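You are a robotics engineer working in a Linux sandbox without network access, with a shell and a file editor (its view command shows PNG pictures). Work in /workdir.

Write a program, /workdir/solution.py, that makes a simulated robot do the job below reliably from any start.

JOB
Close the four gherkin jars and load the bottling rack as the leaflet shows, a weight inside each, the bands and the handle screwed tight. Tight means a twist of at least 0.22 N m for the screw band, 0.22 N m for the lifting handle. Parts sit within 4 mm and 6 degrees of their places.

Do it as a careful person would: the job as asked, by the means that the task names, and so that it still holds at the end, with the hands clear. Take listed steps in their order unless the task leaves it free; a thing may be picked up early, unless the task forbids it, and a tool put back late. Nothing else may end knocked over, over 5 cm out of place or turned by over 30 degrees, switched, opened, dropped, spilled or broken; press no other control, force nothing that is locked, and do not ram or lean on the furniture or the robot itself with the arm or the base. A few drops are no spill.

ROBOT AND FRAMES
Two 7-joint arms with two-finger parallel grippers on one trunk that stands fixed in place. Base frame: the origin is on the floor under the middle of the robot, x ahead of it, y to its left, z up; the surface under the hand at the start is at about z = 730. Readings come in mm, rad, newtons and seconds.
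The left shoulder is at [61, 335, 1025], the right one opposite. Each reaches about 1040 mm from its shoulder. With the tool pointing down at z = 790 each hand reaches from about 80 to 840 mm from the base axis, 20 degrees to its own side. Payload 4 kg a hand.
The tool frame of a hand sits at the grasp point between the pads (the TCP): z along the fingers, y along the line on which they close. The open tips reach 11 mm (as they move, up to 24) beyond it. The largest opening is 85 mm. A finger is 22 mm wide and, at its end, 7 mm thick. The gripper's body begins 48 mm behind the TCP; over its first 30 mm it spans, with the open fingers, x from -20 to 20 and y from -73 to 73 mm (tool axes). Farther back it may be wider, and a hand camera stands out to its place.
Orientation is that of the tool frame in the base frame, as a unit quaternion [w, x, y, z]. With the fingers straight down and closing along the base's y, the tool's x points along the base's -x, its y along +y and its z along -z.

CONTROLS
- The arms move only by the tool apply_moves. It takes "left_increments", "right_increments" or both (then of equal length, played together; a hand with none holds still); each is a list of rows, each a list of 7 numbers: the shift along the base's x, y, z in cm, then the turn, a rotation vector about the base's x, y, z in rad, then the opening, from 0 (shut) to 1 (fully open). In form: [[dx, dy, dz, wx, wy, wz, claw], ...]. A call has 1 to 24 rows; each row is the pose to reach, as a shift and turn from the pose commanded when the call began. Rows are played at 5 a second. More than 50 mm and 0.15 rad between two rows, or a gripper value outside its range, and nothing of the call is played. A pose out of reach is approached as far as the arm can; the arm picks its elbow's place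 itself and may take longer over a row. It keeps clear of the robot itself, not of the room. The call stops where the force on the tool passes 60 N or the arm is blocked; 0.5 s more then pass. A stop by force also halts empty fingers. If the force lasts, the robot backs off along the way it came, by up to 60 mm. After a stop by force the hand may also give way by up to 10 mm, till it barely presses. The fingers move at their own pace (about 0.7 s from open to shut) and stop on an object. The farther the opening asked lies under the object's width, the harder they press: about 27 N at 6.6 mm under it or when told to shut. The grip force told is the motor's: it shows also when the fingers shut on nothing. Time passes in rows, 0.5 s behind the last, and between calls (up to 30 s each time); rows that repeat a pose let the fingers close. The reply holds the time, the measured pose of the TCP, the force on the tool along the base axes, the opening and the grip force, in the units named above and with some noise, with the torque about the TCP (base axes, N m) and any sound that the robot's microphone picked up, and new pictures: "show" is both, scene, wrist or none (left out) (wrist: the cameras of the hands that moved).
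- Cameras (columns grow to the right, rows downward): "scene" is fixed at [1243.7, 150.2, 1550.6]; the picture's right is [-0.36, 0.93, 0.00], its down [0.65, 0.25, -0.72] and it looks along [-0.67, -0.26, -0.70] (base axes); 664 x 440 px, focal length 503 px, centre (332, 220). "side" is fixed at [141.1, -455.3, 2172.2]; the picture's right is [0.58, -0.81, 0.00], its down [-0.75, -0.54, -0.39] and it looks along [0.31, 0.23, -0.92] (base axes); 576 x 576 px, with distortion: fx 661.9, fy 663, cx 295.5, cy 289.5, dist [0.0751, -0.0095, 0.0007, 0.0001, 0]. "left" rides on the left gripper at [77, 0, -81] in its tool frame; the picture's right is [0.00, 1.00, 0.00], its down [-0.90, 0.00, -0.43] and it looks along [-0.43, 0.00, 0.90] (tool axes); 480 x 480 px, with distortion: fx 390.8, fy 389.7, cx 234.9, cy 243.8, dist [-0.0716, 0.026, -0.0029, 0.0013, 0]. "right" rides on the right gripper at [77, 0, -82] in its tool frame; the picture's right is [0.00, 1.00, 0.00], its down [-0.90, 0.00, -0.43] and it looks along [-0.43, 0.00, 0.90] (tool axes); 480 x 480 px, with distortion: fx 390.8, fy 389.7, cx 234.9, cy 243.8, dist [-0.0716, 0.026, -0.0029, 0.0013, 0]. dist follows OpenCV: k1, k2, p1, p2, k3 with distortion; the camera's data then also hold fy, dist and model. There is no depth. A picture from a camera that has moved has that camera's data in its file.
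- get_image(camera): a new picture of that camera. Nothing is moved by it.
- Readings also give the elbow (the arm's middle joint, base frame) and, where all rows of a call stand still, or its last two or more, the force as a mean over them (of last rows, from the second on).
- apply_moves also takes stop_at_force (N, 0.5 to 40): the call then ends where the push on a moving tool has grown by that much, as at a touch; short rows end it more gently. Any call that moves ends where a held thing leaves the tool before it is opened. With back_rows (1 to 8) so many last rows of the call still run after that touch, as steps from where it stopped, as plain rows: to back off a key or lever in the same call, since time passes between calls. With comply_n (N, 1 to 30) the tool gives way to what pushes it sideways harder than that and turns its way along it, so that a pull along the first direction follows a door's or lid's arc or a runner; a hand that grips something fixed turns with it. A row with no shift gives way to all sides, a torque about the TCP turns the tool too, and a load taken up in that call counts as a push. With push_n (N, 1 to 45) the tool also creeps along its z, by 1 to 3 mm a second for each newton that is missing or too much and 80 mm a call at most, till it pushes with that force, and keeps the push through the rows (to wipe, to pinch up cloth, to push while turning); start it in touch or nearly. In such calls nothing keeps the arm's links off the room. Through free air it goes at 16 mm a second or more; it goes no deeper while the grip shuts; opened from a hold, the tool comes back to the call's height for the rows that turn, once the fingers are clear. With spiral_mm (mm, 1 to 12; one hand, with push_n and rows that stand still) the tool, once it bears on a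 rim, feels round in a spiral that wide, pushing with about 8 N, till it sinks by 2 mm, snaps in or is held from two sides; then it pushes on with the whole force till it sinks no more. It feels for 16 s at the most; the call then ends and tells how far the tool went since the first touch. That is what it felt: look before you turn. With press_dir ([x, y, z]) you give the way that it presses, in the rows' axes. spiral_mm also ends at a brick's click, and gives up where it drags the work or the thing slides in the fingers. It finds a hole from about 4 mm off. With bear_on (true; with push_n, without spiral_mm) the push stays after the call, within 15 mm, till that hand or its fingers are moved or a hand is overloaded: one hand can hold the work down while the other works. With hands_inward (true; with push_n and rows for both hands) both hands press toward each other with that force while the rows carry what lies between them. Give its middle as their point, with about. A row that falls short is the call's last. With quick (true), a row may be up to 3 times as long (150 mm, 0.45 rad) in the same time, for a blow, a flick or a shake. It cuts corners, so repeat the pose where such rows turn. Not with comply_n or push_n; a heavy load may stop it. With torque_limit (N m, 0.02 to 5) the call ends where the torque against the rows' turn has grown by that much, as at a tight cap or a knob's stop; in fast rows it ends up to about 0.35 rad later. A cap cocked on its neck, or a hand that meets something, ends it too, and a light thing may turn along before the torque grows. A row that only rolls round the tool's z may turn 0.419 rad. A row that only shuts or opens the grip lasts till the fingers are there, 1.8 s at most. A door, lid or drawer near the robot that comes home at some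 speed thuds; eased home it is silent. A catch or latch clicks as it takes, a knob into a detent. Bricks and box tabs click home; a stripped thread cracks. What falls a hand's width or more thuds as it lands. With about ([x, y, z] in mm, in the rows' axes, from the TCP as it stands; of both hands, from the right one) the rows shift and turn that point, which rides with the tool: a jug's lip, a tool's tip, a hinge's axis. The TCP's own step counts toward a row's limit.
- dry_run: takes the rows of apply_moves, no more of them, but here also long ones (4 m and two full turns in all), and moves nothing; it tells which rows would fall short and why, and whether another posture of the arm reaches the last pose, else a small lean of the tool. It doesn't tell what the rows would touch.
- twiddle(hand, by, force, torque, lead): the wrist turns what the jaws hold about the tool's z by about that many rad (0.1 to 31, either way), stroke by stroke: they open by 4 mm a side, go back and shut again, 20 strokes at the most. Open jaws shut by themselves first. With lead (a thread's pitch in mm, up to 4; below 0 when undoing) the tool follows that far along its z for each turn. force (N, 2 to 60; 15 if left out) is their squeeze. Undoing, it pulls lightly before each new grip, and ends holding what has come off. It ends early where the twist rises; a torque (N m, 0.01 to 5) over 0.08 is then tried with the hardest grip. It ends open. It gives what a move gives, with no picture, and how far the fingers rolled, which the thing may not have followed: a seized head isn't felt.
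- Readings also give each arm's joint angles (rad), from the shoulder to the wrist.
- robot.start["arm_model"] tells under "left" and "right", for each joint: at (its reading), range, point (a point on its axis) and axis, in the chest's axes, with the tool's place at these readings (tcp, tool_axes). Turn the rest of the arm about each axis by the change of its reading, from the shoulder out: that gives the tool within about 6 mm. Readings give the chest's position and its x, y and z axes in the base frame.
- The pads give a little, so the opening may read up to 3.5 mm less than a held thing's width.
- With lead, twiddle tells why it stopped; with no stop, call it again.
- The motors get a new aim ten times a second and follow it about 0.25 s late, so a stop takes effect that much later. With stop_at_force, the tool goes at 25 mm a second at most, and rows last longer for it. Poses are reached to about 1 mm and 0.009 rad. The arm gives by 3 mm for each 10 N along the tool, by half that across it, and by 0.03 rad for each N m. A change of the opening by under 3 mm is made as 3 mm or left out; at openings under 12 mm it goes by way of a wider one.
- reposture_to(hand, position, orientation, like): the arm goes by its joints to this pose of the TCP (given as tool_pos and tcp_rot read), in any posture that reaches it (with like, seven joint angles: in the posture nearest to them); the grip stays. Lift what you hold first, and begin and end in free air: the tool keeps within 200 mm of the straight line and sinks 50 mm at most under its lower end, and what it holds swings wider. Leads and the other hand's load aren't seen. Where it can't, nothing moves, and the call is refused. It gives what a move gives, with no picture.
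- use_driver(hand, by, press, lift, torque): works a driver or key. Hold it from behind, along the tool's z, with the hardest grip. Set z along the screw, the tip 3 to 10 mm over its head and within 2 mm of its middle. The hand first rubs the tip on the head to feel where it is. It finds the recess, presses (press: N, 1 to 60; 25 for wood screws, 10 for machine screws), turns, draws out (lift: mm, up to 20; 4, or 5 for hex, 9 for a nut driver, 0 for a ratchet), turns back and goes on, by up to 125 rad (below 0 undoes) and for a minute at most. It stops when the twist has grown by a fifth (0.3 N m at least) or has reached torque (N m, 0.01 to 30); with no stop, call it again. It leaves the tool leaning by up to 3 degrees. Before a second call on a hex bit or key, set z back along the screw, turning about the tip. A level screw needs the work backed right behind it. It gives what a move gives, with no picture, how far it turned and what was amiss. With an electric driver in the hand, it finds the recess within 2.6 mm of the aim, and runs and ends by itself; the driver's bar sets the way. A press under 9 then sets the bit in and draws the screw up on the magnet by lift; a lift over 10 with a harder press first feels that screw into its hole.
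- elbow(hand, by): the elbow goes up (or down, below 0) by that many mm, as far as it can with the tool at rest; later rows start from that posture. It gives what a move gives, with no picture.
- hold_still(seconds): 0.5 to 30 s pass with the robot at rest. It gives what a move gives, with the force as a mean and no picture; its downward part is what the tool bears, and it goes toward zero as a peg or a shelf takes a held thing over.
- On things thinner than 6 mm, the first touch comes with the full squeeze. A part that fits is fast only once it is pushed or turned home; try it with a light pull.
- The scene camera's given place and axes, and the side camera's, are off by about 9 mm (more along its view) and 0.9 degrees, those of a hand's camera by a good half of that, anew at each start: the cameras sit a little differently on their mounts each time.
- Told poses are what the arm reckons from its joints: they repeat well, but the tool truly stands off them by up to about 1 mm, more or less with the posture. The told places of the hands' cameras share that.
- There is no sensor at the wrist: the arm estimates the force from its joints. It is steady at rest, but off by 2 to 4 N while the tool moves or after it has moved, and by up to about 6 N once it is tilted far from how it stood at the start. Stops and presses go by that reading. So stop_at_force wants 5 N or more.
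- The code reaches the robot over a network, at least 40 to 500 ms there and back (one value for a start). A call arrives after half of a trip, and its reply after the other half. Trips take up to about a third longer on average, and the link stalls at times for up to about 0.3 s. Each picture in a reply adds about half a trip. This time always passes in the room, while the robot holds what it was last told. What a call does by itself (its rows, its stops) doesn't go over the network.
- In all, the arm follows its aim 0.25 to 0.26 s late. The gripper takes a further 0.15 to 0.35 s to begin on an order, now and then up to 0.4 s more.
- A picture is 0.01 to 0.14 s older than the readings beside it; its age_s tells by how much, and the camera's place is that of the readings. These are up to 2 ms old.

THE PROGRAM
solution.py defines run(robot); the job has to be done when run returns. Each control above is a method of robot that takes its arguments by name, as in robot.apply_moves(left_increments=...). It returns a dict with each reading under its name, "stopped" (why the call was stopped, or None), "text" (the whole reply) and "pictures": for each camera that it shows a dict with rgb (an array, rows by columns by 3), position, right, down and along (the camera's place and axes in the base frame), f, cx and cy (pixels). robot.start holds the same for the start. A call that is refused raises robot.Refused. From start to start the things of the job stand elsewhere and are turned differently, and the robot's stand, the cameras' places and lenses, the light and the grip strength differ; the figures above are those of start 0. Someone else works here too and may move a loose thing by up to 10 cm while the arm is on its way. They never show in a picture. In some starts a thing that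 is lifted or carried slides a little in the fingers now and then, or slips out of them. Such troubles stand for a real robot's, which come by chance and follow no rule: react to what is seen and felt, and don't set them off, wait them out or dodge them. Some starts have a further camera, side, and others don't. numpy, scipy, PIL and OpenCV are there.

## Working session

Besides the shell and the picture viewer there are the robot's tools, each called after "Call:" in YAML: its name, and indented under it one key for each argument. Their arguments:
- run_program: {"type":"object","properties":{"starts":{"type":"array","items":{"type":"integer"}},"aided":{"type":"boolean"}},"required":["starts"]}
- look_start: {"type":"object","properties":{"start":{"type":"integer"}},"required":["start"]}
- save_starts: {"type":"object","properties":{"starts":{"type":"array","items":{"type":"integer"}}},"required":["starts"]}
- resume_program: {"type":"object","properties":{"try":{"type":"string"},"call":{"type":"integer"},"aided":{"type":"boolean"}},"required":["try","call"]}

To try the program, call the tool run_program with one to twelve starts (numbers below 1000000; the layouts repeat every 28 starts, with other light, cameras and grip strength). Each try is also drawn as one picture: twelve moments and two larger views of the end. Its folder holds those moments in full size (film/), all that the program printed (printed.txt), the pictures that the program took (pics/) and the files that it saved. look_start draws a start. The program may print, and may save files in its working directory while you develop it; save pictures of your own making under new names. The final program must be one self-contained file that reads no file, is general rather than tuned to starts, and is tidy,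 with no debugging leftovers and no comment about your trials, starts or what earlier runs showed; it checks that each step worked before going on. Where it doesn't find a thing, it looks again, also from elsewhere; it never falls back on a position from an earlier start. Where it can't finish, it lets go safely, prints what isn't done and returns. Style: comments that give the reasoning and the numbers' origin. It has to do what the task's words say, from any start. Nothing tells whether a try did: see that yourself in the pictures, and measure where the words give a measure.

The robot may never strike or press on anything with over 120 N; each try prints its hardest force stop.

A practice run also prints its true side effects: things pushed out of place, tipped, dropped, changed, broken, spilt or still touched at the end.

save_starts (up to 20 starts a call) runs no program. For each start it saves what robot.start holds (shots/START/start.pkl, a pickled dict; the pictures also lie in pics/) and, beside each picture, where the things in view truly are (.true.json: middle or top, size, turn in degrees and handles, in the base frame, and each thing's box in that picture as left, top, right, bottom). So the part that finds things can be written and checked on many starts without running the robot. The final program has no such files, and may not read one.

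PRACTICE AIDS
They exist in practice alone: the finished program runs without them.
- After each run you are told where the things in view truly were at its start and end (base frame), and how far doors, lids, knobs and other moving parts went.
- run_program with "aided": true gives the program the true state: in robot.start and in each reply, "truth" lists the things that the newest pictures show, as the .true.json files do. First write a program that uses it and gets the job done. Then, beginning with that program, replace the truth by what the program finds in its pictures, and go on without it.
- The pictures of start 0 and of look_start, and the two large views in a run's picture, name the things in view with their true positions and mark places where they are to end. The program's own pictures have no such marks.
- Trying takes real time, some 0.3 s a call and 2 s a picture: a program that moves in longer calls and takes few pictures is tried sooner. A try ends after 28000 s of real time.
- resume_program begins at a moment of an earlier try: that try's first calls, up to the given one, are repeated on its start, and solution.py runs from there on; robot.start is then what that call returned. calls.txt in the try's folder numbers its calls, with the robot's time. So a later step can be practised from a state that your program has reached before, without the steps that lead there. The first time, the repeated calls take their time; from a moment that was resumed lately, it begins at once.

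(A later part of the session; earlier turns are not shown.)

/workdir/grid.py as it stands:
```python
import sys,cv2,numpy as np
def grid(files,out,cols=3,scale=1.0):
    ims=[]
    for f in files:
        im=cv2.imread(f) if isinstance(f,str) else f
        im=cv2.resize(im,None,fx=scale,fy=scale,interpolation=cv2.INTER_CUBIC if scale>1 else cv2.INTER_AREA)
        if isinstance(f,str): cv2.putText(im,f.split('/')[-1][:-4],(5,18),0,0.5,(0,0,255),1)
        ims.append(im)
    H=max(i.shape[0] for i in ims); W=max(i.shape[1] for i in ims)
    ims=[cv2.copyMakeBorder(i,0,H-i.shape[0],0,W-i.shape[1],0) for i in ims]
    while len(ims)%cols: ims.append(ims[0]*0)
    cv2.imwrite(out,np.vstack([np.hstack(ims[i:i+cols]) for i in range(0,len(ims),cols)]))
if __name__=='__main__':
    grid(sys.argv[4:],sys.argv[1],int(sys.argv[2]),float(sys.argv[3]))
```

View /tmp/g.png

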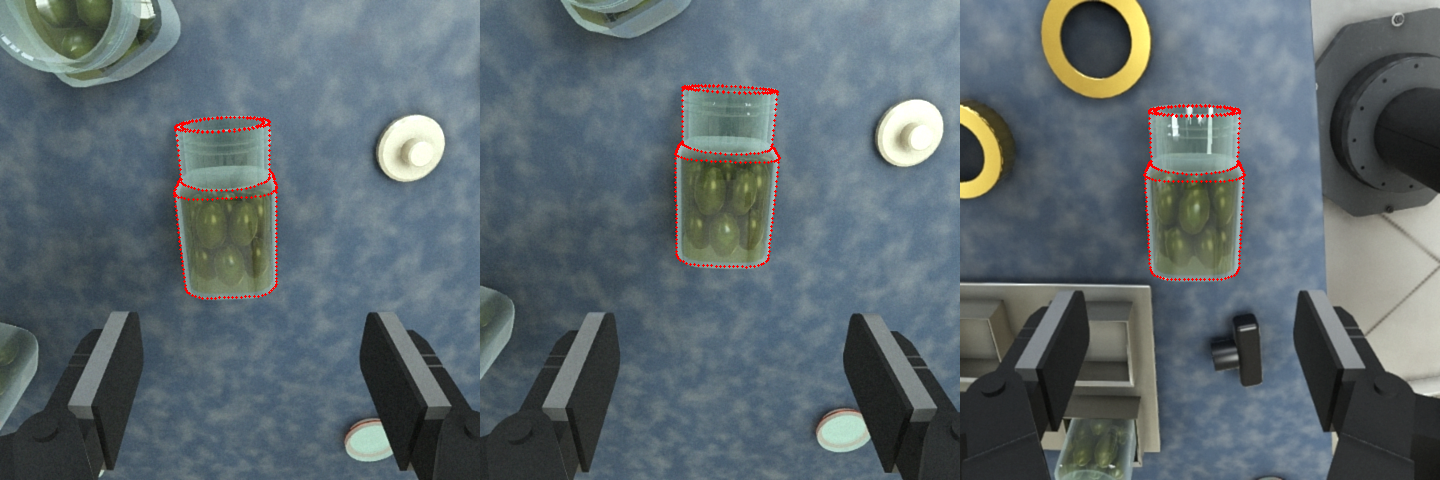

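```bash
cd /workdir && ls && wc -l src/*.py && cat build.py && cat t/ev_hang2.py && cat lab.py
```

```text
build.py
cal0.py
cam.py
dev.py
eng0.py
explib.py
grid.py
lab.py
meas.py
mont.py
mounts.pkl
pics
runs
scenes
shots
solution.py
src
start0
summ.py
t
   10 src/a_head.py
  133 src/b_shapes.py
  145 src/b_sparts.py
  128 src/c_view.py
   60 src/d_calibrate.py
   82 src/d_fit.py
   97 src/d_map.py
  167 src/e_arm.py
  136 src/f_plan.py
  188 src/g_scene.py
  574 src/h_job.py
   31 src/z_dev.py
 1751 total
"""build.py [final] -> solution.py"""
import glob,re,sys
final=len(sys.argv)>1
s=''.join(open(f).read() for f in sorted(glob.glob('/workdir/src/[a-y]_*.py')))
if final: s=re.sub(r'^ +(note|trace|keep|dump)\(.*\n','',s,flags=re.M)
else: s+=open('/workdir/src/z_dev.py').read()
compile(s,'solution.py','exec'); open('/workdir/solution.py','w').write(s); print(len(s.splitlines()),'lines')
from lab import *
sys.path.insert(0,'t'); from ev_hang import rawview
vs=[rawview('021_start106','134_left',45.2,98),rawview('021_start108','053_left',46.9,33),getview('022_start106',58),getview('023_start108',57)]
ims=[]
for v in vs:
    pinch=Pose(v.tool([0,0,tip_reach(47)-8]),turn(2,v.tool.yaw)); res=[]
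    for tilt in np.arange(-60,61,15):
      best=None
      for yaw in (0,30,60):
        pose=pinch@Pose(R=turn(1,np.radians(tilt))@turn(2,np.radians(yaw)))@Pose([0,0,-78])
        c,s=fit(placed(JAR.shape,pose),[v],pinch,(10,0,12,0,9,0))
        if best is None or s>best[0]: best=(s,c@pose)
      s,p=best; pts=p(np.vstack([cylinder_points(0,0,r,[10,25,40,55]) for r in (8,16,21)]))
      op=sample(v.open,v.project(pts)[None]).mean()
      res.append((s,p,v.share('green',pts)/max(op,.2)))
    print(' '.join('%d:%.2f/%.2f'%(np.degrees(np.arctan2(*(pinch.inverse()@p).R[[0,2],2])),s,g) for s,p,g in res))
    b=max(res,key=lambda r:r[0]+.3*r[2])
    im=overlay(v,[(placed(JAR.shape,b[1]),(0,0,255),[])],1); ims+=[im,gray(v.colours['green'][::-1,::-1]*1.0)]
grid.grid(ims[::2]+ims[1::2],'/tmp/g.png',4)
"""dev helper: loads src/*.py into one namespace"""
import glob,pickle,json,os,sys,time
import numpy as np, cv2
ns={'__name__':'builtins','note':lambda *a:None,'trace':lambda *a:None,'keep':lambda *a:None,'dump':lambda *a:None}
for f in sorted(glob.glob('/workdir/src/[a-y]_*.py')): exec(compile(open(f).read(),f,'exec'),ns)
globals().update({k:v for k,v in ns.items() if not k.startswith('__')})
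import grid
def truth(s):
    th={}
    for f in glob.glob(f'/workdir/shots/{s%28}/pics/*.true.json'):
        for t in json.load(open(f))['things']: th[(t['name'],tuple(t['centre']))]=t
    return list(th.values())
SS=[1,2,3,7,12,14,17,23,25,6,9,13]
def survey_views(s,side,mount=None):
    d=pickle.load(open(f'/workdir/runs/013_start{s}/survey.pkl','rb'))
    return [View(p,Pose(a,R),w,np.zeros(6) if mount is None else mount) for p,a,R,w in d[side]]
mounts=pickle.load(open('/workdir/mounts.pkl','rb'))
def allviews(s):
    vs=[]
    for side in ('left','right'):
        m,c=mounts[(s,side)]
        v=survey_views(s,side,m)
        for x in v: x.sort_colours(c)
        vs+=v
    return vs
NAMES={'rack':'bottling rack','jar':'square gherkin jar','weight':'pickle weight','lid':'glass lid','band':'screw band','ring':'hold-down ring'}
def gray(a): return cv2.cvtColor((np.clip(a,0,1)*255).astype(np.uint8)[::-1,::-1].copy(),cv2.COLOR_GRAY2BGR)
def drawscene(d,k=0.5):
    im=gray(np.minimum(d['room'].astype(float),40)/80+0.2); im=cv2.resize(im,None,fx=2*k,fy=2*k)
    P=lambda x,y:(int((820-y)*k),int((1120-x)*k))
    for w in d['walls']: cv2.circle(im,P(*w[:2]),1,(0,0,255),-1)
    col=dict(RACK=(255,255,255),JAR=(0,200,0),WEIGHT=(180,220,255),LID=(255,255,0),BAND=(0,200,255),RING=(255,0,255),LYING_HANDLE=(0,0,0),HANDLE=(0,0,0))
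    for n,p,R in d['assembly']+d['loose']:
        for b in Thing(ns[n],Pose(p,R)).bulk: cv2.circle(im,P(*b[:2]),int(b[2]*k),col[n],1)
    return im
def loadviews(run):
    out={}; f=open(f'/workdir/runs/{run}/views.pkl','rb')
    while True:
        try: d=pickle.load(f)
        except EOFError: return out
        out[d['n']]=d
def mkthing(e): return Thing(ns[e[0]],Pose(e[1],e[2]))
def getview(run,n,V=None):
    d=(V or loadviews(run))[n]
    fs=sorted(glob.glob(f"/workdir/runs/{run}/pics/*_{d['side']}.json"))
    fs=[f for f in fs if -5<int(os.path.basename(f).split("_")[0])-n<120 and np.allclose(json.load(open(f)).get('position',[0,0,0]),d['pic']['position'],atol=.06)]
    f=min(fs,key=lambda f:abs(int(os.path.basename(f).split('_')[0])-n))
    v=View(dict(d['pic'],rgb=cv2.imread(f[:-4]+'png')[...,::-1]),Pose(d['p'],d['R']),d['width'],d['mount'])
    if d['cast'] is not None: v.sort_colours(d['cast'])
    v.d=d; return v
def overlay(v,shapes,k=1.5,blockers=(),crop=None):
    im=cv2.resize(np.clip(v.rgb[...,::-1]*(110/np.median(v.rgb))**.6,0,255).astype(np.uint8),None,fx=k,fy=k,interpolation=cv2.INTER_CUBIC)
    for sh,col,bl in shapes:
        if not sh: continue
        for p in v.project(visible_edges(sh,v,bl)[0]): cv2.circle(im,tuple(np.round((p+.5)*k-.5).astype(int).tolist()),1,col,-1)
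    return im
def heldshape(v):
    h=v.d['held']; k=[x for x in (RACK,JAR,WEIGHT,LID,BAND,RING,HANDLE) if x.name==h[0]][0]
    return k,placed(k.shape,v.tool@Pose(h[1],h[2]))
def show(run,ns_,k=1.0,cols=3):
    V=loadviews(run); ims=[]
    for n in ns_:
        v=getview(run,n,V); st=v.d['state']; sh=[]
        held=heldshape(v)[1] if v.d['held'] else []
        if st:
            sh.append((shape_of(map(mkthing,st['assembly'])),(0,255,0),held))
            if not held: sh.append((shape_of(map(mkthing,st['loose'])),(255,0,255),[]))
        if held: sh.append((held,(0,0,255),[]))
        im=overlay(v,sh,k); cv2.putText(im,str(n),(5,20),0,.7,(0,0,255),2); ims.append(im)
    grid.grid(ims,'/tmp/g.png',cols)
```

```bash
cd /workdir && cat src/h_job.py | head -n 420
```

```text
# ---------------------------------------------------------------- the job

TIGHT = 0.22        # N m, as the job asks
TOUCH = 8.0         # N; well over the 2 to 4 N by which the force reading strays
HOVER = 18.0        # a part waits this far over its rim for the last picture
SEEN = 0.36         # the least edge strength of a thing that is there; the bare table gives up to 0.25
SEATED = 0.52       # the same for a part in the rack, where the parts around it give up to 0.5
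UPEND = np.radians(50)      # the lean for taking a lying part: 50 degrees one way, then 40 the other


class Job:
    def __init__(self, robot):
        self.robot = robot
        self.arms = [Arm(robot, side) for side in ("left", "right")]
        self.scene = Scene(self.arms)
        self.busy = self.arms[0]    # the arm that isn't parked
        self.stale = True           # whether the table needs a new look
        self.rounds = 0             # of looking

    # ------------------------------------------------------------ looking and moving

    def look_round(self, arm):
        """Pictures of the arm's half of the table; each round takes them from other places."""
        self.hand_over_to(arm)
        vary = np.array([-30 * (self.rounds % 2), 35 * ((self.rounds + 1) % 3 - 1), 0, 0.3 * ((self.rounds + 1) % 3 - 1), 0])
        views, parked = [], mirrored(arm, *PARKED)
        self.park(arm)
        self.set_posture(arm)
        for pose in HIGH_VIEWS + LOW_VIEWS * (arm.cast is None):
            if arm.go(mirrored(arm, *(pose + vary)), rest=2, show=True):
                raise Hitch("the arm was stopped while looking")
            views.append(arm.view())
        arm.go(parked)
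        cast = table_cast(views) if arm.cast is None else arm.cast
        for view in views:
            view.sort_colours(cast)
        if arm.cast is None:
            mount, miss = calibrate(views)
            note("mount", arm.side, mount.round(2), round(miss, 2))
            if miss > 1:
                raise Hitch("the camera's pictures don't agree")
            arm.mount, arm.cast = mount, cast
            for view in views:
                view.remount(mount)
                view.mask_fingers()
                view.sort_colours(cast)
        return views

    def survey(self):
        """Looks over the whole table, and a second time if something is missing."""
        views = []
        for _ in range(2):
            views += [view for arm in self.arms for view in self.look_round(arm)]
            self.rounds += 1
            if self.scene.take_stock(views):
                break
        dump(self)
        self.stale = False

    def park(self, arm, place=PARKED):
        """Takes the open hand out of the way; with no known route, it rises first."""
        arm.claw, parked = 85.0, mirrored(arm, *place)
        if np.abs(arm.aim - parked).max() < 0.1:
            return
        path = None
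        if self.scene.walls is not None:
            path = self.scene.route(arm, arm.aim, parked, hand_points(85), None, TABLE + 150)
        if path is None:
            high = raised(arm.aim, max(parked[2] - arm.aim[2], 0))
            path = [*line(arm.aim, high), *line(high, parked)]
        if arm.play(path):
            raise Hitch("the hand was stopped on its way aside")

    def set_posture(self, arm):
        if arm.flipped:
            note("flipped", arm.side, arm.joints)
            self.park(arm, CLEAR)
            arm.unflip(mirrored(arm, *CLEAR))
        arm.raise_elbow()

    def hand_over_to(self, arm):
        """One arm works at a time, while the other waits at its side."""
        for other in self.arms:
            if other is not arm:
                self.park(other)
        self.busy = arm

    def travel(self, arm, end, show=False, sag=0.0):
        """An empty hand stays over the height of a jar, wherever one may stand; a load stays low.

        `sag` is how much lower the load may hang than it is known to.
        """
        points, floor = hand_points(arm.claw or arm.width, arm.width), TABLE + 105
        if arm.load:
            load = load_points(arm.load.kind, arm.held @ Pose([0, 0, -sag]))
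            points, floor = np.vstack([points, load]), TABLE + arm.load.kind.lift - sag * (arm.load.kind is JAR)
        else:
            arm.adopt_reading()
        path = self.scene.route(arm, arm.aim, end, points, arm.load, floor)
        if path is None:
            raise Hitch("there is no free way for the hand")
        stopped = arm.play(path, rest=2 * show, show=show)
        self.check_hold(arm)
        if stopped or np.linalg.norm(arm.tool.p - end[:3]) > 8:
            raise Hitch("the hand didn't arrive")

    @staticmethod
    def check_hold(arm):
        """A jar that slides down may still hang by its neck, which is 5 mm narrower."""
        if arm.load is None or arm.width > arm.grip.width - 3.5:
            return
        kind = arm.load.kind
        note("slip", kind.name, arm.width, (arm.tool @ arm.held).p.round())
        if kind is JAR and arm.width > JAR.other_grip.width - 3.5:
            arm.held, arm.grip = arm.held @ Pose([0, 0, arm.grip.tips - JAR.other_grip.tips]), JAR.other_grip
        else:
            arm.load = None
        raise Hitch(f"the {kind.name} has slipped")

    # ------------------------------------------------------------ taking and setting down

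    def take(self, grasp):
        """Looks at the thing from close by, lowers the hand with care, and checks what it grips.

        Returns False, with the hand still empty, if the thing turns out to lie though it seemed to stand, or the reverse.
        """
        arm, thing, grip = grasp.arm, grasp.thing, grasp.grip
        self.hand_over_to(arm)
        self.set_posture(arm)
        arm.claw = grip.opening
        self.travel(arm, grasp.look, show=True)
        arm.adopt_reading()
        before = thing.pose
        neighbours = shape_of(other for other in self.scene.others(thing) if apart(other.pose.p, before.p) < 160)
        view = arm.view()
        strength = settle(thing, [view], 9, np.degrees(8 / thing.kind.radius), neighbours)
        note("look", thing.kind.name, arm.side, round(strength, 2), thing.pose.p[:2].round(1), (thing.pose.p - before.p)[:2].round(1), round(np.degrees(wrap(thing.pose.yaw - before.yaw)), 1), "lean", round(np.degrees(grasp.lean)), "merit", round(grasp.merit, 1))
        for kind in POSTURES.get(thing.kind.name, []):
            if kind is thing.kind or self.scene.doubted:
                continue
            rival, better = search(kind, before.p, [view], 22, neighbours)
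            note("rival", round(better, 2))
            if better > max(strength + 0.02, 0.48):
                thing.kind, thing.pose = rival.kind, rival.pose
                return False
        if strength < SEEN:
            raise Hitch(f"the {thing.kind.name} is no longer where it was")
        if grip.flats:
            grasp.yaw += wrap(thing.pose.yaw - before.yaw)
        if arm.play([*line(arm.aim, grasp.look), *line(grasp.look, grasp.aim, 15)], stop_at_force=TOUCH):
            raise Hitch(f"the fingers met something on the way to the {thing.kind.name}")
        arm.set_claw(0)
        if abs(arm.width - grip.width) > 3.5:
            raise Hitch(f"the fingers didn't get hold of the {thing.kind.name}")
        arm.load, arm.grip, arm.held = thing, grip, arm.tool.inverse() @ thing.pose
        return True

    def release(self, arm, opening, rise):
        """Opens, rises straight up and returns a picture of what was let go."""
        arm.load = None
        arm.set_claw(opening)
        arm.adopt_reading()
        arm.go(raised(arm.aim, rise), step=20, rest=2, show=True)
        return arm.view()

    def set_down(self, arm, aim):
        """Lowers the load, which is just over its spot, until it stands, and checks that it stays."""
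        thing = arm.load
        arm.go(raised(aim, -2), step=6, stop_at_force=TOUCH - 1)
        self.check_hold(arm)
        standing = tool_pose(aim) @ arm.held
        thing.pose = Pose.level(standing.p, standing.yaw)
        view = self.release(arm, arm.grip.opening, thing.top - arm.aim[2] + 60)
        strength = settle(thing, [view], 9, np.degrees(8 / thing.kind.radius))
        note("down", thing.kind.name, round(strength, 2), (thing.pose.p - standing.p)[:2].round(1), round(np.degrees(wrap(thing.pose.yaw - standing.yaw)), 1))
        if strength < SEEN:
            raise Hitch(f"the {thing.kind.name} didn't stay where it was set down")

    def shift(self, things, accept):
        """Moves one of the things to a free spot that `accept` agrees to, or else a neighbour that hems them in."""
        scene = self.scene
        plan = scene.plan_shift(things, accept)
        if plan is None:
            def distance(thing):
                return min(apart(thing.pose.p, other.pose.p) - thing.kind.radius for other in things)
            plan = scene.plan_shift([thing for thing in scene.loose if thing not in things and distance(thing) < 110],
                                    lambda moved, thing: distance(moved) > 130 and scene.can_take(moved, thing))
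        if plan is None:
            raise Hitch(f"no way is found to fetch the {things[0].kind.name}")
        grasp, aim = plan
        if self.take(grasp):
            aim = aim_to_hold(grasp.arm.held, tool_pose(aim)(grasp.held.p), aim[3])
            self.travel(grasp.arm, raised(aim, 15))
            self.set_down(grasp.arm, aim)

    def bring_rack_nearer(self, goal):
        """Clears one thing out of the rack's lane or, once that is free, moves the rack by its post."""
        scene = self.scene
        in_way = [thing for thing in scene.loose if scene.in_lane(thing, goal, 12)]
        if in_way:
            return self.shift(in_way, lambda moved, thing: not scene.in_lane(moved, goal, 30) and scene.can_take(moved, thing))
        # The post creeps along the pads as it is pulled, so the grip is renewed every 80 mm.
        for legs in range(int(np.ceil(apart(goal, scene.rack.pose.p) / 80)), 0, -1):
            self.haul_rack(np.r_[(goal - scene.rack.pose.p[:2]) / legs, 0, 0, 0])

    def haul_rack(self, way):
        scene = self.scene
        grasps = ([grasp for grasp in scene.grasps(scene.rack, RACK.grip, lean)
                   if grasp.arm.reaches(grasp.aim + way) and grasp.arm.reaches(grasp.look + way)] for lean in LEANS)
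        grasps = next(filter(None, grasps), None)
        if not grasps:
            raise Hitch("the rack is out of reach")
        grasp = max(grasps, key=lambda grasp: grasp.merit + 3 * (grasp.arm is self.busy))
        self.take(grasp)
        arm, start, end = grasp.arm, grasp.arm.aim, grasp.arm.aim + way
        # The rack weighs 14 N. An outstretched arm lifts only about 10 N of that, and slides it with the rest.
        arm.load = None
        stopped = (arm.go(raised(start, 11), step=6, rest=2) or arm.go(raised(end, 11), step=8, rest=1)
                   or arm.go(end, step=3, rest=1))
        if stopped or arm.width < 10:
            raise Hitch("the rack doesn't follow the hand")
        scene.move_assembly(Pose([*way[:2], 0]))
        self.fit_assembly(self.release(arm, RACK.grip.opening, 110), 14, 10)

    def stand_up(self, thing):
        """Takes a lying part with the fingers leaning toward its foot, and leans them back by a quarter turn."""
        scene, kind = self.scene, thing.kind

        def grasps(moved):
            # A wrist that is bent backward would wind itself over in the swing.
            return [grasp for grasp in scene.grasps(moved, kind.grip, UPEND, turns=[np.pi], instead_of=thing)
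                    if grasp.arm.reaches(grasp.aim, overbend=False)]

        for grasp in sorted(grasps(thing), key=lambda grasp: -grasp.merit):
            aim = scene.free_spot(grasp.arm, grasp.aim, thing, kind.standing, grasp.held @ kind.on_side,
                                  kind.grip.opening, lambda moved: scene.can_take(moved, thing))
            if aim is not None:
                break
        else:
            return self.shift([thing], lambda moved, _: any(grasp.merit > 5 for grasp in grasps(moved)))
        arm = grasp.arm
        if self.take(grasp):
            thing.kind, arm.held = kind.standing, arm.held @ kind.on_side
            self.travel(arm, raised(aim, 15))
            self.set_down(arm, aim)

    # ------------------------------------------------------------ loading the rack

    def fit_assembly(self, view, shift, swing, blockers=()):
        scene = self.scene
        change, strength = fit(shape_of(scene.assembly), [view], Pose(scene.rack.pose.p),
                               (shift, shift, 0, 0, 0, swing), blockers)
        note("rack", round(strength, 2), (change(scene.rack.pose.p) - scene.rack.pose.p)[:2].round(2), round(np.degrees(change.yaw), 2))
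        if strength < SEEN:
            raise Hitch("the rack isn't where it was")
        scene.move_assembly(change)

    def fit_load(self, arm, view):
        """Measures where the thing sits in the fingers, and leaves it out of the picture."""
        kind = arm.load.kind
        shape = placed(kind.shape, arm.tool @ arm.held)
        pinch = Pose((arm.tool @ arm.held)([0, 0, kind.grip.height]), turn(2, arm.tool.yaw))
        swing = 8 * (kind is RING)

        def refit(start, *reach):
            change, strength = fit(placed(shape, start), [view], start @ pinch, reach)
            return change @ start, strength

        change, strength = refit(Pose(), 4, 2, 0, 0, 0, swing)
        # One picture tells less of height and tilt, so a slide and a swing count only if they fit plainly better.
        slid, better = max((refit(Pose([0, 0, -drop]), 5, 2, 5, 0, 0, swing) for drop in np.arange(3, arm.grip.hold, 8)),
                           key=lambda found: found[1])
        note("load", kind.name, round(strength, 2), (pinch.inverse() @ change @ pinch).p.round(1), round(np.degrees(change.yaw), 1), "slid", round(better, 2), (pinch.inverse() @ slid @ pinch).p.round(1))
        if better > strength + 0.035:
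            change, strength = slid, better
        swung, better = refit(change, 4, 0, 4, 0, 12, 0)
        if better > strength + 0.06:
            note("swung", round(better, 2), (pinch.inverse() @ swung @ pinch).p.round(1), round(np.degrees(swung.lean), 1))
            change, strength = swung, better
        if strength < SEEN:
            raise Hitch(f"the {kind.name} has shifted in the fingers")
        arm.held = arm.tool.inverse() @ change @ arm.tool @ arm.held
        return placed(shape, change)

    def target(self, place, height):
        jar = self.scene.loaded.get((JAR, place))
        return np.r_[(jar.pose.p if jar else self.scene.rack.pose([*place, 0]))[:2], TABLE + height]

    def square_turn(self, arm, yaw):
        """The turn near this one at which the load is parallel to the rack's sides."""
        if not arm.load.kind.period:
            return yaw
        load = tool_pose(aim_to_hold(arm.held, np.zeros(3), yaw)) @ arm.held
        return yaw + wrap(self.scene.rack.pose.yaw - load.yaw, QUARTER)

    def choose_turn(self, arm, seat, place):
        """The turn with room for the hand, and with the camera over the rack, where it sees most."""
        scene, foot = self.scene, self.target(place, seat.lowest)
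        hand, inward = hand_points(seat.release), bearing(scene.rack.pose.p - foot)
        obstacles = around(foot, scene.obstacles(arm, arm.load))
        middle = arm.mid_roll(foot)

        def merit(yaw):
            aim = aim_to_hold(arm.held, foot, yaw)
            # A band's strokes lie about the line to the post, and all of them have to be within the wrist's range.
            strokes = yaw + wrap(inward - yaw, np.pi) if seat.kind is BAND else middle
            return (clearance(aim, hand, obstacles, ample=6) * 3 - 100 * (not arm.reaches(aim) or abs(strokes - middle) > 1.65)
                    - 4 * np.cos(yaw - inward) * any(place) - abs(yaw - middle) - abs(yaw - arm.aim[3]))

        return max((self.square_turn(arm, middle + by) for by in np.linspace(-1.95, 1.95, 27)), key=merit)

    def insert(self, arm, seat, place):
        """Holds the part over its place, measures both in one picture, and lowers it in."""
        yaw = self.choose_turn(arm, seat, place)

        def aim(height):
            return aim_to_hold(arm.held, self.target(place, height), yaw)

        self.travel(arm, aim(seat.entry + HOVER), show=True)
        for attempt in range(3):
            arm.adopt_reading()
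            view = arm.view()
            self.fit_assembly(view, 5, 3, self.fit_load(arm, view))
            yaw = self.square_turn(arm, yaw)
            above, bottom = aim(seat.entry + 8), aim(seat.lowest - seat.press)
            arm.play([*line(arm.aim, above), above, *line(above, bottom, 4)], stop_at_force=TOUCH)
            self.check_hold(arm)
            proud = (arm.tool @ arm.held).p[2] - TABLE - seat.lowest
            note("insert", seat.kind.name, place, "try", attempt, "proud", round(proud, 1))
            # A part that stops short has landed on a rim; one that finds no hold has gone past its seat.
            if -2.5 < proud < max((seat.entry - seat.lowest) / 2, 2.5):
                return
            arm.go(aim(seat.entry + HOVER), step=10, rest=2, show=True)
        raise Hitch(f"the {seat.kind.name} doesn't go in")

    def screw(self, arm, seat, place):
        """Turns the part clockwise, stroke by stroke, until it takes well over the twist that is asked for."""
        scene, banding = self.scene, seat.kind is BAND
        middle, sweep = arm.mid_roll(arm.aim), QUARTER
        if banding:
            # The fingers have to keep 27 degrees off the post.
            middle, sweep = arm.aim[3] + wrap(bearing(scene.rack.pose.p - arm.tool.p) - arm.aim[3], np.pi), 1.1
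        axis = arm.aim[:2].copy()
        needed = 2 * np.pi * (seat.lowest - seat.final) / seat.lead
        idle, resisted = [0.0], False

        def twist():
            """Over what is read while the part turns freely; at rest that is good to 0.15 N m."""
            return arm.twist - np.median(idle)

        def turn_by(angle, swing, **limits):
            end = np.r_[axis, arm.aim[2] + seat.lead * angle / (2 * np.pi), arm.aim[3] + angle, arm.aim[4]]
            return arm.go(end, swing=swing, **limits)

        def regrip(yaw):
            arm.set_claw(seat.release)
            arm.go(np.r_[axis, arm.aim[2], yaw, 0])
            arm.set_claw(0)
            if abs(arm.width - seat.kind.grip.width) > 3.5:
                raise Hitch(f"the {seat.kind.name} has come off its thread")

        def tighten():
            """Builds the twist up in small steps, so as not to strip the thread. Tells whether it is tight."""
            for again in range(4):
                # On the corners of a band's twelve flats the fingers slip at about 0.35 N m,
                # so each new grip lies a quarter of a flat further on.
                if banding and (again or arm.aim[3] < middle - sweep + 0.15):
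                    regrip(middle + wrap(arm.aim[3] - 0.13 - middle, np.pi / 6))
                twists = [0.0]
                for _ in range(10):
                    turn_by(-0.025, 0.1)
                    twists.append(twist())
                    if twists[-1] > 0.6 or min(twists[-2:]) > 0.42:
                        note("tight", np.round(twists, 2), arm.width)
                        return True
                note("not tight", np.round(twists, 2), arm.width)
                if max(twists) < TIGHT:
                    return False
            return True

        while scene.turned < needed + 2 * np.pi:
            if arm.aim[3] < middle - sweep + 0.02:
                regrip(arm.aim[3] + 2 * sweep)
            start = arm.aim[3]
            # The joints' own friction reads as up to 0.3 N m, so the limit has to lie above that.
            stopped = turn_by(middle - sweep - start, 0.132, torque_limit=0.45)
            scene.turned += start - arm.aim[3]
            note("stroke", round(scene.turned, 2), "of", round(needed, 2), stopped, arm.twist, arm.width, round(arm.tool.p[2], 1))
            if not stopped and scene.turned < needed:
                idle.append(arm.twist)
            elif (stopped or twist() > 0.3) and tighten():
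                if scene.turned < needed * 0.6:
                    raise Hitch(f"the {seat.kind.name} jams on its thread")
                if banding:
                    # The jar has turned along to the end of its 8 degrees of play; this squares it again.
                    arm.go(arm.aim + [0, 0, 0, np.radians(9.5), 0], swing=0.05)
                return
            resisted |= stopped
        # Only a part that met no resistance is surely off its thread, and may be lifted and set on anew.
        scene.turned = needed * resisted
        raise Hitch(f"the {seat.kind.name} doesn't get tight")

    def load(self, grasps, seat):
        """Takes a thing by the best of the grasps, and puts it into the nearest open place."""
        grasp = max(grasps, key=lambda grasp: grasp.merit + 3 * (grasp.arm is self.busy))
        scene, arm, thing = self.scene, grasp.arm, grasp.thing
        place = min(scene.places_for(arm, seat), key=lambda place: apart(self.target(place, 0), thing.pose.p))
        if not self.take(grasp):
            return
        scene.doubted = seat, place
        if not scene.turned:
            self.insert(arm, seat, place)
        scene.loose.remove(thing)
        arm.load = None
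        if seat.lead:
            self.screw(arm, seat, place)
            scene.count_in(thing, place)
        thing.pose = Pose.level(self.target(place, 0), (arm.tool if seat.lead else scene.rack.pose).yaw,
```

```bash
cd /workdir && sed -n 420,600p src/h_job.py; cat t/ev_hang.py; cat src/z_dev.py
```

```text
        thing.pose = Pose.level(self.target(place, 0), (arm.tool if seat.lead else scene.rack.pose).yaw,
                                TABLE + seat.final)
        view = self.release(arm, seat.release, thing.top - arm.aim[2] + 65)
        if seat.lead:
            self.fit_assembly(view, 3, 2)
        else:
            self.confirm(thing, place, view)

    def confirm(self, thing, place, view):
        """Counts the thing as loaded if the picture shows it in its place."""
        scene = self.scene
        self.fit_assembly(view, 3, 2, thing.shape)
        # A jar has 1.5 mm of play each way, and may shift as it is filled.
        stack = [thing, *(other for (_, at), other in scene.loaded.items() if at == place)]
        rest = shape_of(other for other in scene.assembly if other not in stack)
        change, _ = fit(shape_of(stack), [view], Pose(thing.pose.p), (3, 3, 0, 0, 0, 0), rest)
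        for other in stack * any(place):
            other.pose = change @ other.pose
        swing = 4 * bool(thing.kind.period)
        _, strength = fit(thing.shape, [view], Pose(thing.pose.p), (1.5, 1.5, 0, 0, 0, swing), rest)
        # Edges of glass, and behind it, are faint. But gherkins make a jar's middle 60 % green or more, against
        # 20 % at most in an empty pocket; and a weight on them is paler than most of the picture.
        inside = thing.pose(np.vstack([cylinder_points(0, 0, radius, [thing.kind.patch[2]]) for radius in (4, 8, 13)]))
        if thing.kind is JAR:
            view.sort_colours(self.busy.cast)
            there = strength > SEEN and view.share("green", inside) > 0.4
            note("green", round(view.share("green", inside), 2))
        else:
            there = view.lightness(inside) > 0.15 if thing.kind is WEIGHT else strength > SEATED
        note("placed", thing.kind.name, round(strength, 2), change.p[:2].round(2), "in rack", scene.rack.pose.inverse()(thing.pose.p)[:2].round(1), "light", round(view.lightness(inside), 2))
        if not there:
            raise Hitch(f"the {thing.kind.name} isn't seen in its place")
        scene.count_in(thing, place)

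    def inspect(self, seat, place):
        """A part that went missing on its way to a place may have dropped in. This looks there from close by."""
        scene = self.scene
        arm = next((arm for arm in (self.busy, *self.arms) if place in scene.places_for(arm, seat)), self.busy)
        height = max(seat.lowest - seat.lead * scene.turned / (2 * np.pi), seat.final) if seat.lead else seat.final
        thing = Thing(seat.kind, Pose.level(self.target(place, 0), scene.rack.pose.yaw, TABLE + height))
        self.hand_over_to(arm)
        arm.claw = seat.kind.grip.opening
        # Each try looks from another side.
        yaw = arm.mid_roll(thing.pose.p) + 0.8 * wrap(scene.setbacks - 1, 3)
        self.travel(arm, np.r_[thing.pose.p[:2], max(thing.top + 65, TABLE + 170), yaw, 0], show=True)
        view = arm.view()
        if seat.kind in (JAR, WEIGHT, LID):
            return self.confirm(thing, place, view)
        # The others still have to be turned, so they are taken up again from there.
        self.fit_assembly(view, 5, 3, thing.shape)
        thing, strength = search(seat.kind, self.target(place, height), [view], 5, shape_of(scene.assembly))
        note("inspect", seat.kind.name, round(strength, 2))
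        grasps = scene.loading_grasps([thing], seat)
        if strength < SEATED or not grasps:
            raise Hitch(f"the {thing.kind.name} isn't seen in its place")
        scene.loose.append(thing)
        self.load(grasps, seat)

    # ------------------------------------------------------------ the whole

    def advance(self):
        """Makes one move toward filling the first open seat."""
        scene = self.scene
        if self.stale:
            self.survey()
        if scene.doubted:
            return self.inspect(*scene.doubted)
        seat = scene.open_seats()[0]
        # Beyond 635 mm from a shoulder, that hand can't come straight down onto the far pockets.
        if scene.span_to(scene.rack.pose.p) > 635:
            goal = scene.place_for_rack()
            if scene.span_to(goal) < scene.span_to(scene.rack.pose.p) - 15:
                return self.bring_rack_nearer(goal)
        things = [thing for thing in scene.loose if thing.kind.name == seat.kind.name]
        if not things:
            raise Hitch(f"no {seat.kind.name} is found")
        for thing in things:
            if thing.kind.standing:
                return self.stand_up(thing)
        arms = [arm for arm in self.arms if scene.places_for(arm, seat)]
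        if not arms:
            raise Hitch("neither hand reaches the rack")
        grasps = scene.loading_grasps(things, seat)
        if grasps:
            return self.load(grasps, seat)
        self.shift(things, lambda moved, thing: scene.can_take(moved, thing, arms))

    @staticmethod
    def fit_hang(arm):
        """Measures how far a jar has swung that hangs by its neck."""
        view, neck = arm.view(), Pose([0, 0, -JAR.other_grip.height])
        pinch = Pose(arm.tool([0, 0, tip_reach(arm.width) - 8]), turn(2, arm.tool.yaw))
        starts = [pinch @ Pose(R=turn(1, tilt) @ turn(2, yaw)) @ neck
                  for tilt in np.radians(np.arange(-60, 61, 15)) for yaw in np.radians([0, 30, 60])]
        fits = [fit(placed(JAR.shape, start), [view], pinch, (10, 0, 12, 0, 9, 0)) for start in starts]
        (change, strength), start = max(zip(fits, starts), key=lambda found: found[0][1])
        note("hang", round(strength, 2), round(np.degrees((change @ start).lean)), (pinch.inverse() @ change @ start)([0, 0, 78]).round(1))
        if strength > SEEN:
            arm.held = arm.tool.inverse() @ change @ start

    def put_back(self):
        """Sets what is still held down on the nearest free spot, allowing for it to have slid as far as it can."""
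        arm = self.busy
        if arm.load:
            kind = arm.load.kind
            if arm.grip is JAR.other_grip:
                self.fit_hang(arm)
            aim = self.scene.free_spot(arm, arm.aim, arm.load, kind, arm.held, arm.grip.opening, lambda _: True)
            if aim is None:
                raise Hitch(f"there is no room for the {kind.name}")
            self.travel(arm, raised(aim, arm.grip.hold + 15), sag=arm.grip.hold)
            self.set_down(arm, aim)

    def withdraw(self):
        """Opens the hand and lifts it clear. What it still holds is first lowered until it rests on something."""
        arm = self.busy
        if arm.load:
            arm.go(raised(arm.aim, TABLE - (arm.tool @ arm.held).p[2]), step=6, stop_at_force=TOUCH)
        arm.load = None
        arm.set_claw(min(max(arm.claw, arm.width + 8), 85))
        arm.adopt_reading()
        arm.go(raised(arm.aim, max(TABLE + 220 - arm.aim[2], 0)), step=20)

    def attempt(self, step, *arguments):
        """Runs a step, and tells whether it went through."""
        try:
            step(*arguments)
        except (Hitch, self.robot.Refused) as hitch:
            print("Setback:", hitch)
            note("HITCH", hitch)
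            return False
        return True

    def work(self):
        """Goes on until the rack is full, or until five tries in a row have come to nothing."""
        scene = self.scene
        # The job has 18 parts; fetching some and clearing the way takes up to as many moves again.
        for _ in range(80):
            if scene.setbacks == 5 or not scene.open_seats():
                break
            if self.attempt(self.advance):
                scene.setbacks = 0
            else:
                self.attempt(self.put_back)
                self.attempt(self.withdraw)
                self.stale = True
                scene.setbacks += 1
        self.attempt(self.park, self.busy)


def run(robot):
    job = Job(robot)
    job.work()
    left = [f"{len(job.scene.open_places(seat))} x {seat.kind.name}" for seat in job.scene.open_seats()]
    print("Not done: " + ", ".join(left) if left else "The rack is loaded, with the bands and the handle tight.")
from lab import *
import re
def rawview(run,pic,n,mount_n):
    V=loadviews(run); d=V[mount_n]
    j=json.load(open(f'runs/{run}/pics/{pic}.json'))
    base=dict(d['pic']); base.update({k:j[k] for k in ('position','right','down','along')})
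    base['rgb']=cv2.imread(f'runs/{run}/pics/{pic}.png')[...,::-1]
    v0=getview(run,mount_n,V); rel=v0.told.inverse()@v0.tool
    v=View(base,Pose(),n,d['mount']); v=View(base,v.told@rel,n,d['mount']); v.sort_colours(d['cast']); return v
if __name__=='__main__':
  ims=[]
  for run,pic,w,mn in (('021_start106','134_left',45.2,98),('021_start108','053_left',46.9,33)):
    v=rawview(run,pic,w,mn); t0=time.time()
    pinch=Pose(v.tool([0,0,tip_reach(47)-8]),turn(2,v.tool.yaw))
    res=[]
    for tilt in np.arange(-60,61,15):
      for yaw in (0,30,60):
        pose=pinch@Pose(R=turn(1,np.radians(tilt))@turn(2,np.radians(yaw)))@Pose([0,0,-78])
        c,s=fit(placed(JAR.shape,pose),[v],pinch,(10,0,12,0,9,0))
        res.append((s,tilt,yaw,c@pose))
    res.sort(key=lambda r:-r[0]); print(run,'%.1fs'%(time.time()-t0))
    for s,tilt,yaw,p in res[:8]: print('  ',round(s,2),tilt,yaw,'lean',round(np.degrees(np.arctan2(*(pinch.inverse()@p).R[[0,2],2]))),(pinch.inverse()@p)([0,0,78]).round(1))
    ims.append(overlay(v,[(placed(JAR.shape,res[0][3]),(0,0,255),[])],1.5))
  grid.grid(ims,'/tmp/g.png',2)


import pickle as _pickle, time as _time
_S = {"n": 0, "t": 0.0, "t0": _time.time(), "k": 0}
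def note(*a):
    with open("notes.txt", "a") as f:
        print(_S["n"], f"{_S['t']:.0f}", *a, file=f)
def trace(arm, reply, path, limits):
    _S["n"] += 1; _S["t"] = reply["time_s"]
    s = arm.side
    with open("trace.txt", "a") as f:
        print(_S["n"], f"{_S['t']:.1f}", s, len(path), "aim", np.round(path[-1], 2).tolist(), "err", (arm.tool.p - path[-1][:3]).round(1).tolist(),
              "rot", round(float(np.degrees(Rotation.from_matrix(arm.tool.R @ tool_pose(path[-1]).R.T).magnitude())), 1), "w", arm.width, "F", reply[s + "_wrist_force"], "T", arm.twist,
              "q", reply[s + "_joint angles"], "elbow", reply[s + "_elbow"], limits or "", "STOP " + str(reply["stopped"])[:110] if reply["stopped"] else "",
              [l[:120] for l in reply["text"].split("\n") if "sound" in l or "heard" in l or "short" in l], file=f)
def keep(arm, picture):
    with open("views.pkl", "ab") as f:
        _pickle.dump(dict(n=_S["n"], side=arm.side, pic={k: v for k, v in picture.items() if k != "rgb"}, jpg=cv2.imencode(".png", np.asarray(picture["rgb"]))[1].tobytes() if False else None, p=arm.tool.p, R=arm.tool.R, width=arm.width, mount=arm.mount, cast=arm.cast,
                          held=None if arm.load is None else (arm.load.kind.name, arm.held.p, arm.held.R), state=_state()), f)
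_JOB = []
def _state():
    if not _JOB or _JOB[0].scene.rack is None: return None
    sc = _JOB[0].scene
    names = {id(v): k for k, v in globals().items() if isinstance(v, Kind)}
    f = lambda t: (names[id(t.kind)], t.pose.p, t.pose.R)
    return dict(assembly=[f(t) for t in sc.assembly], loose=[f(t) for t in sc.loose])
def dump(job):
    _JOB[:] = [job]
    _S["k"] += 1
    _pickle.dump(dict(_state(), room=job.scene.room.astype(np.float16), walls=job.scene.walls), open(f"scene{_S['k']}.pkl", "wb"))
    note("scene", [(t.kind.name, *t.pose.p[:2].round().astype(int).tolist()) for t in [job.scene.rack] + job.scene.loose], "cpu", round(_time.process_time()))
```

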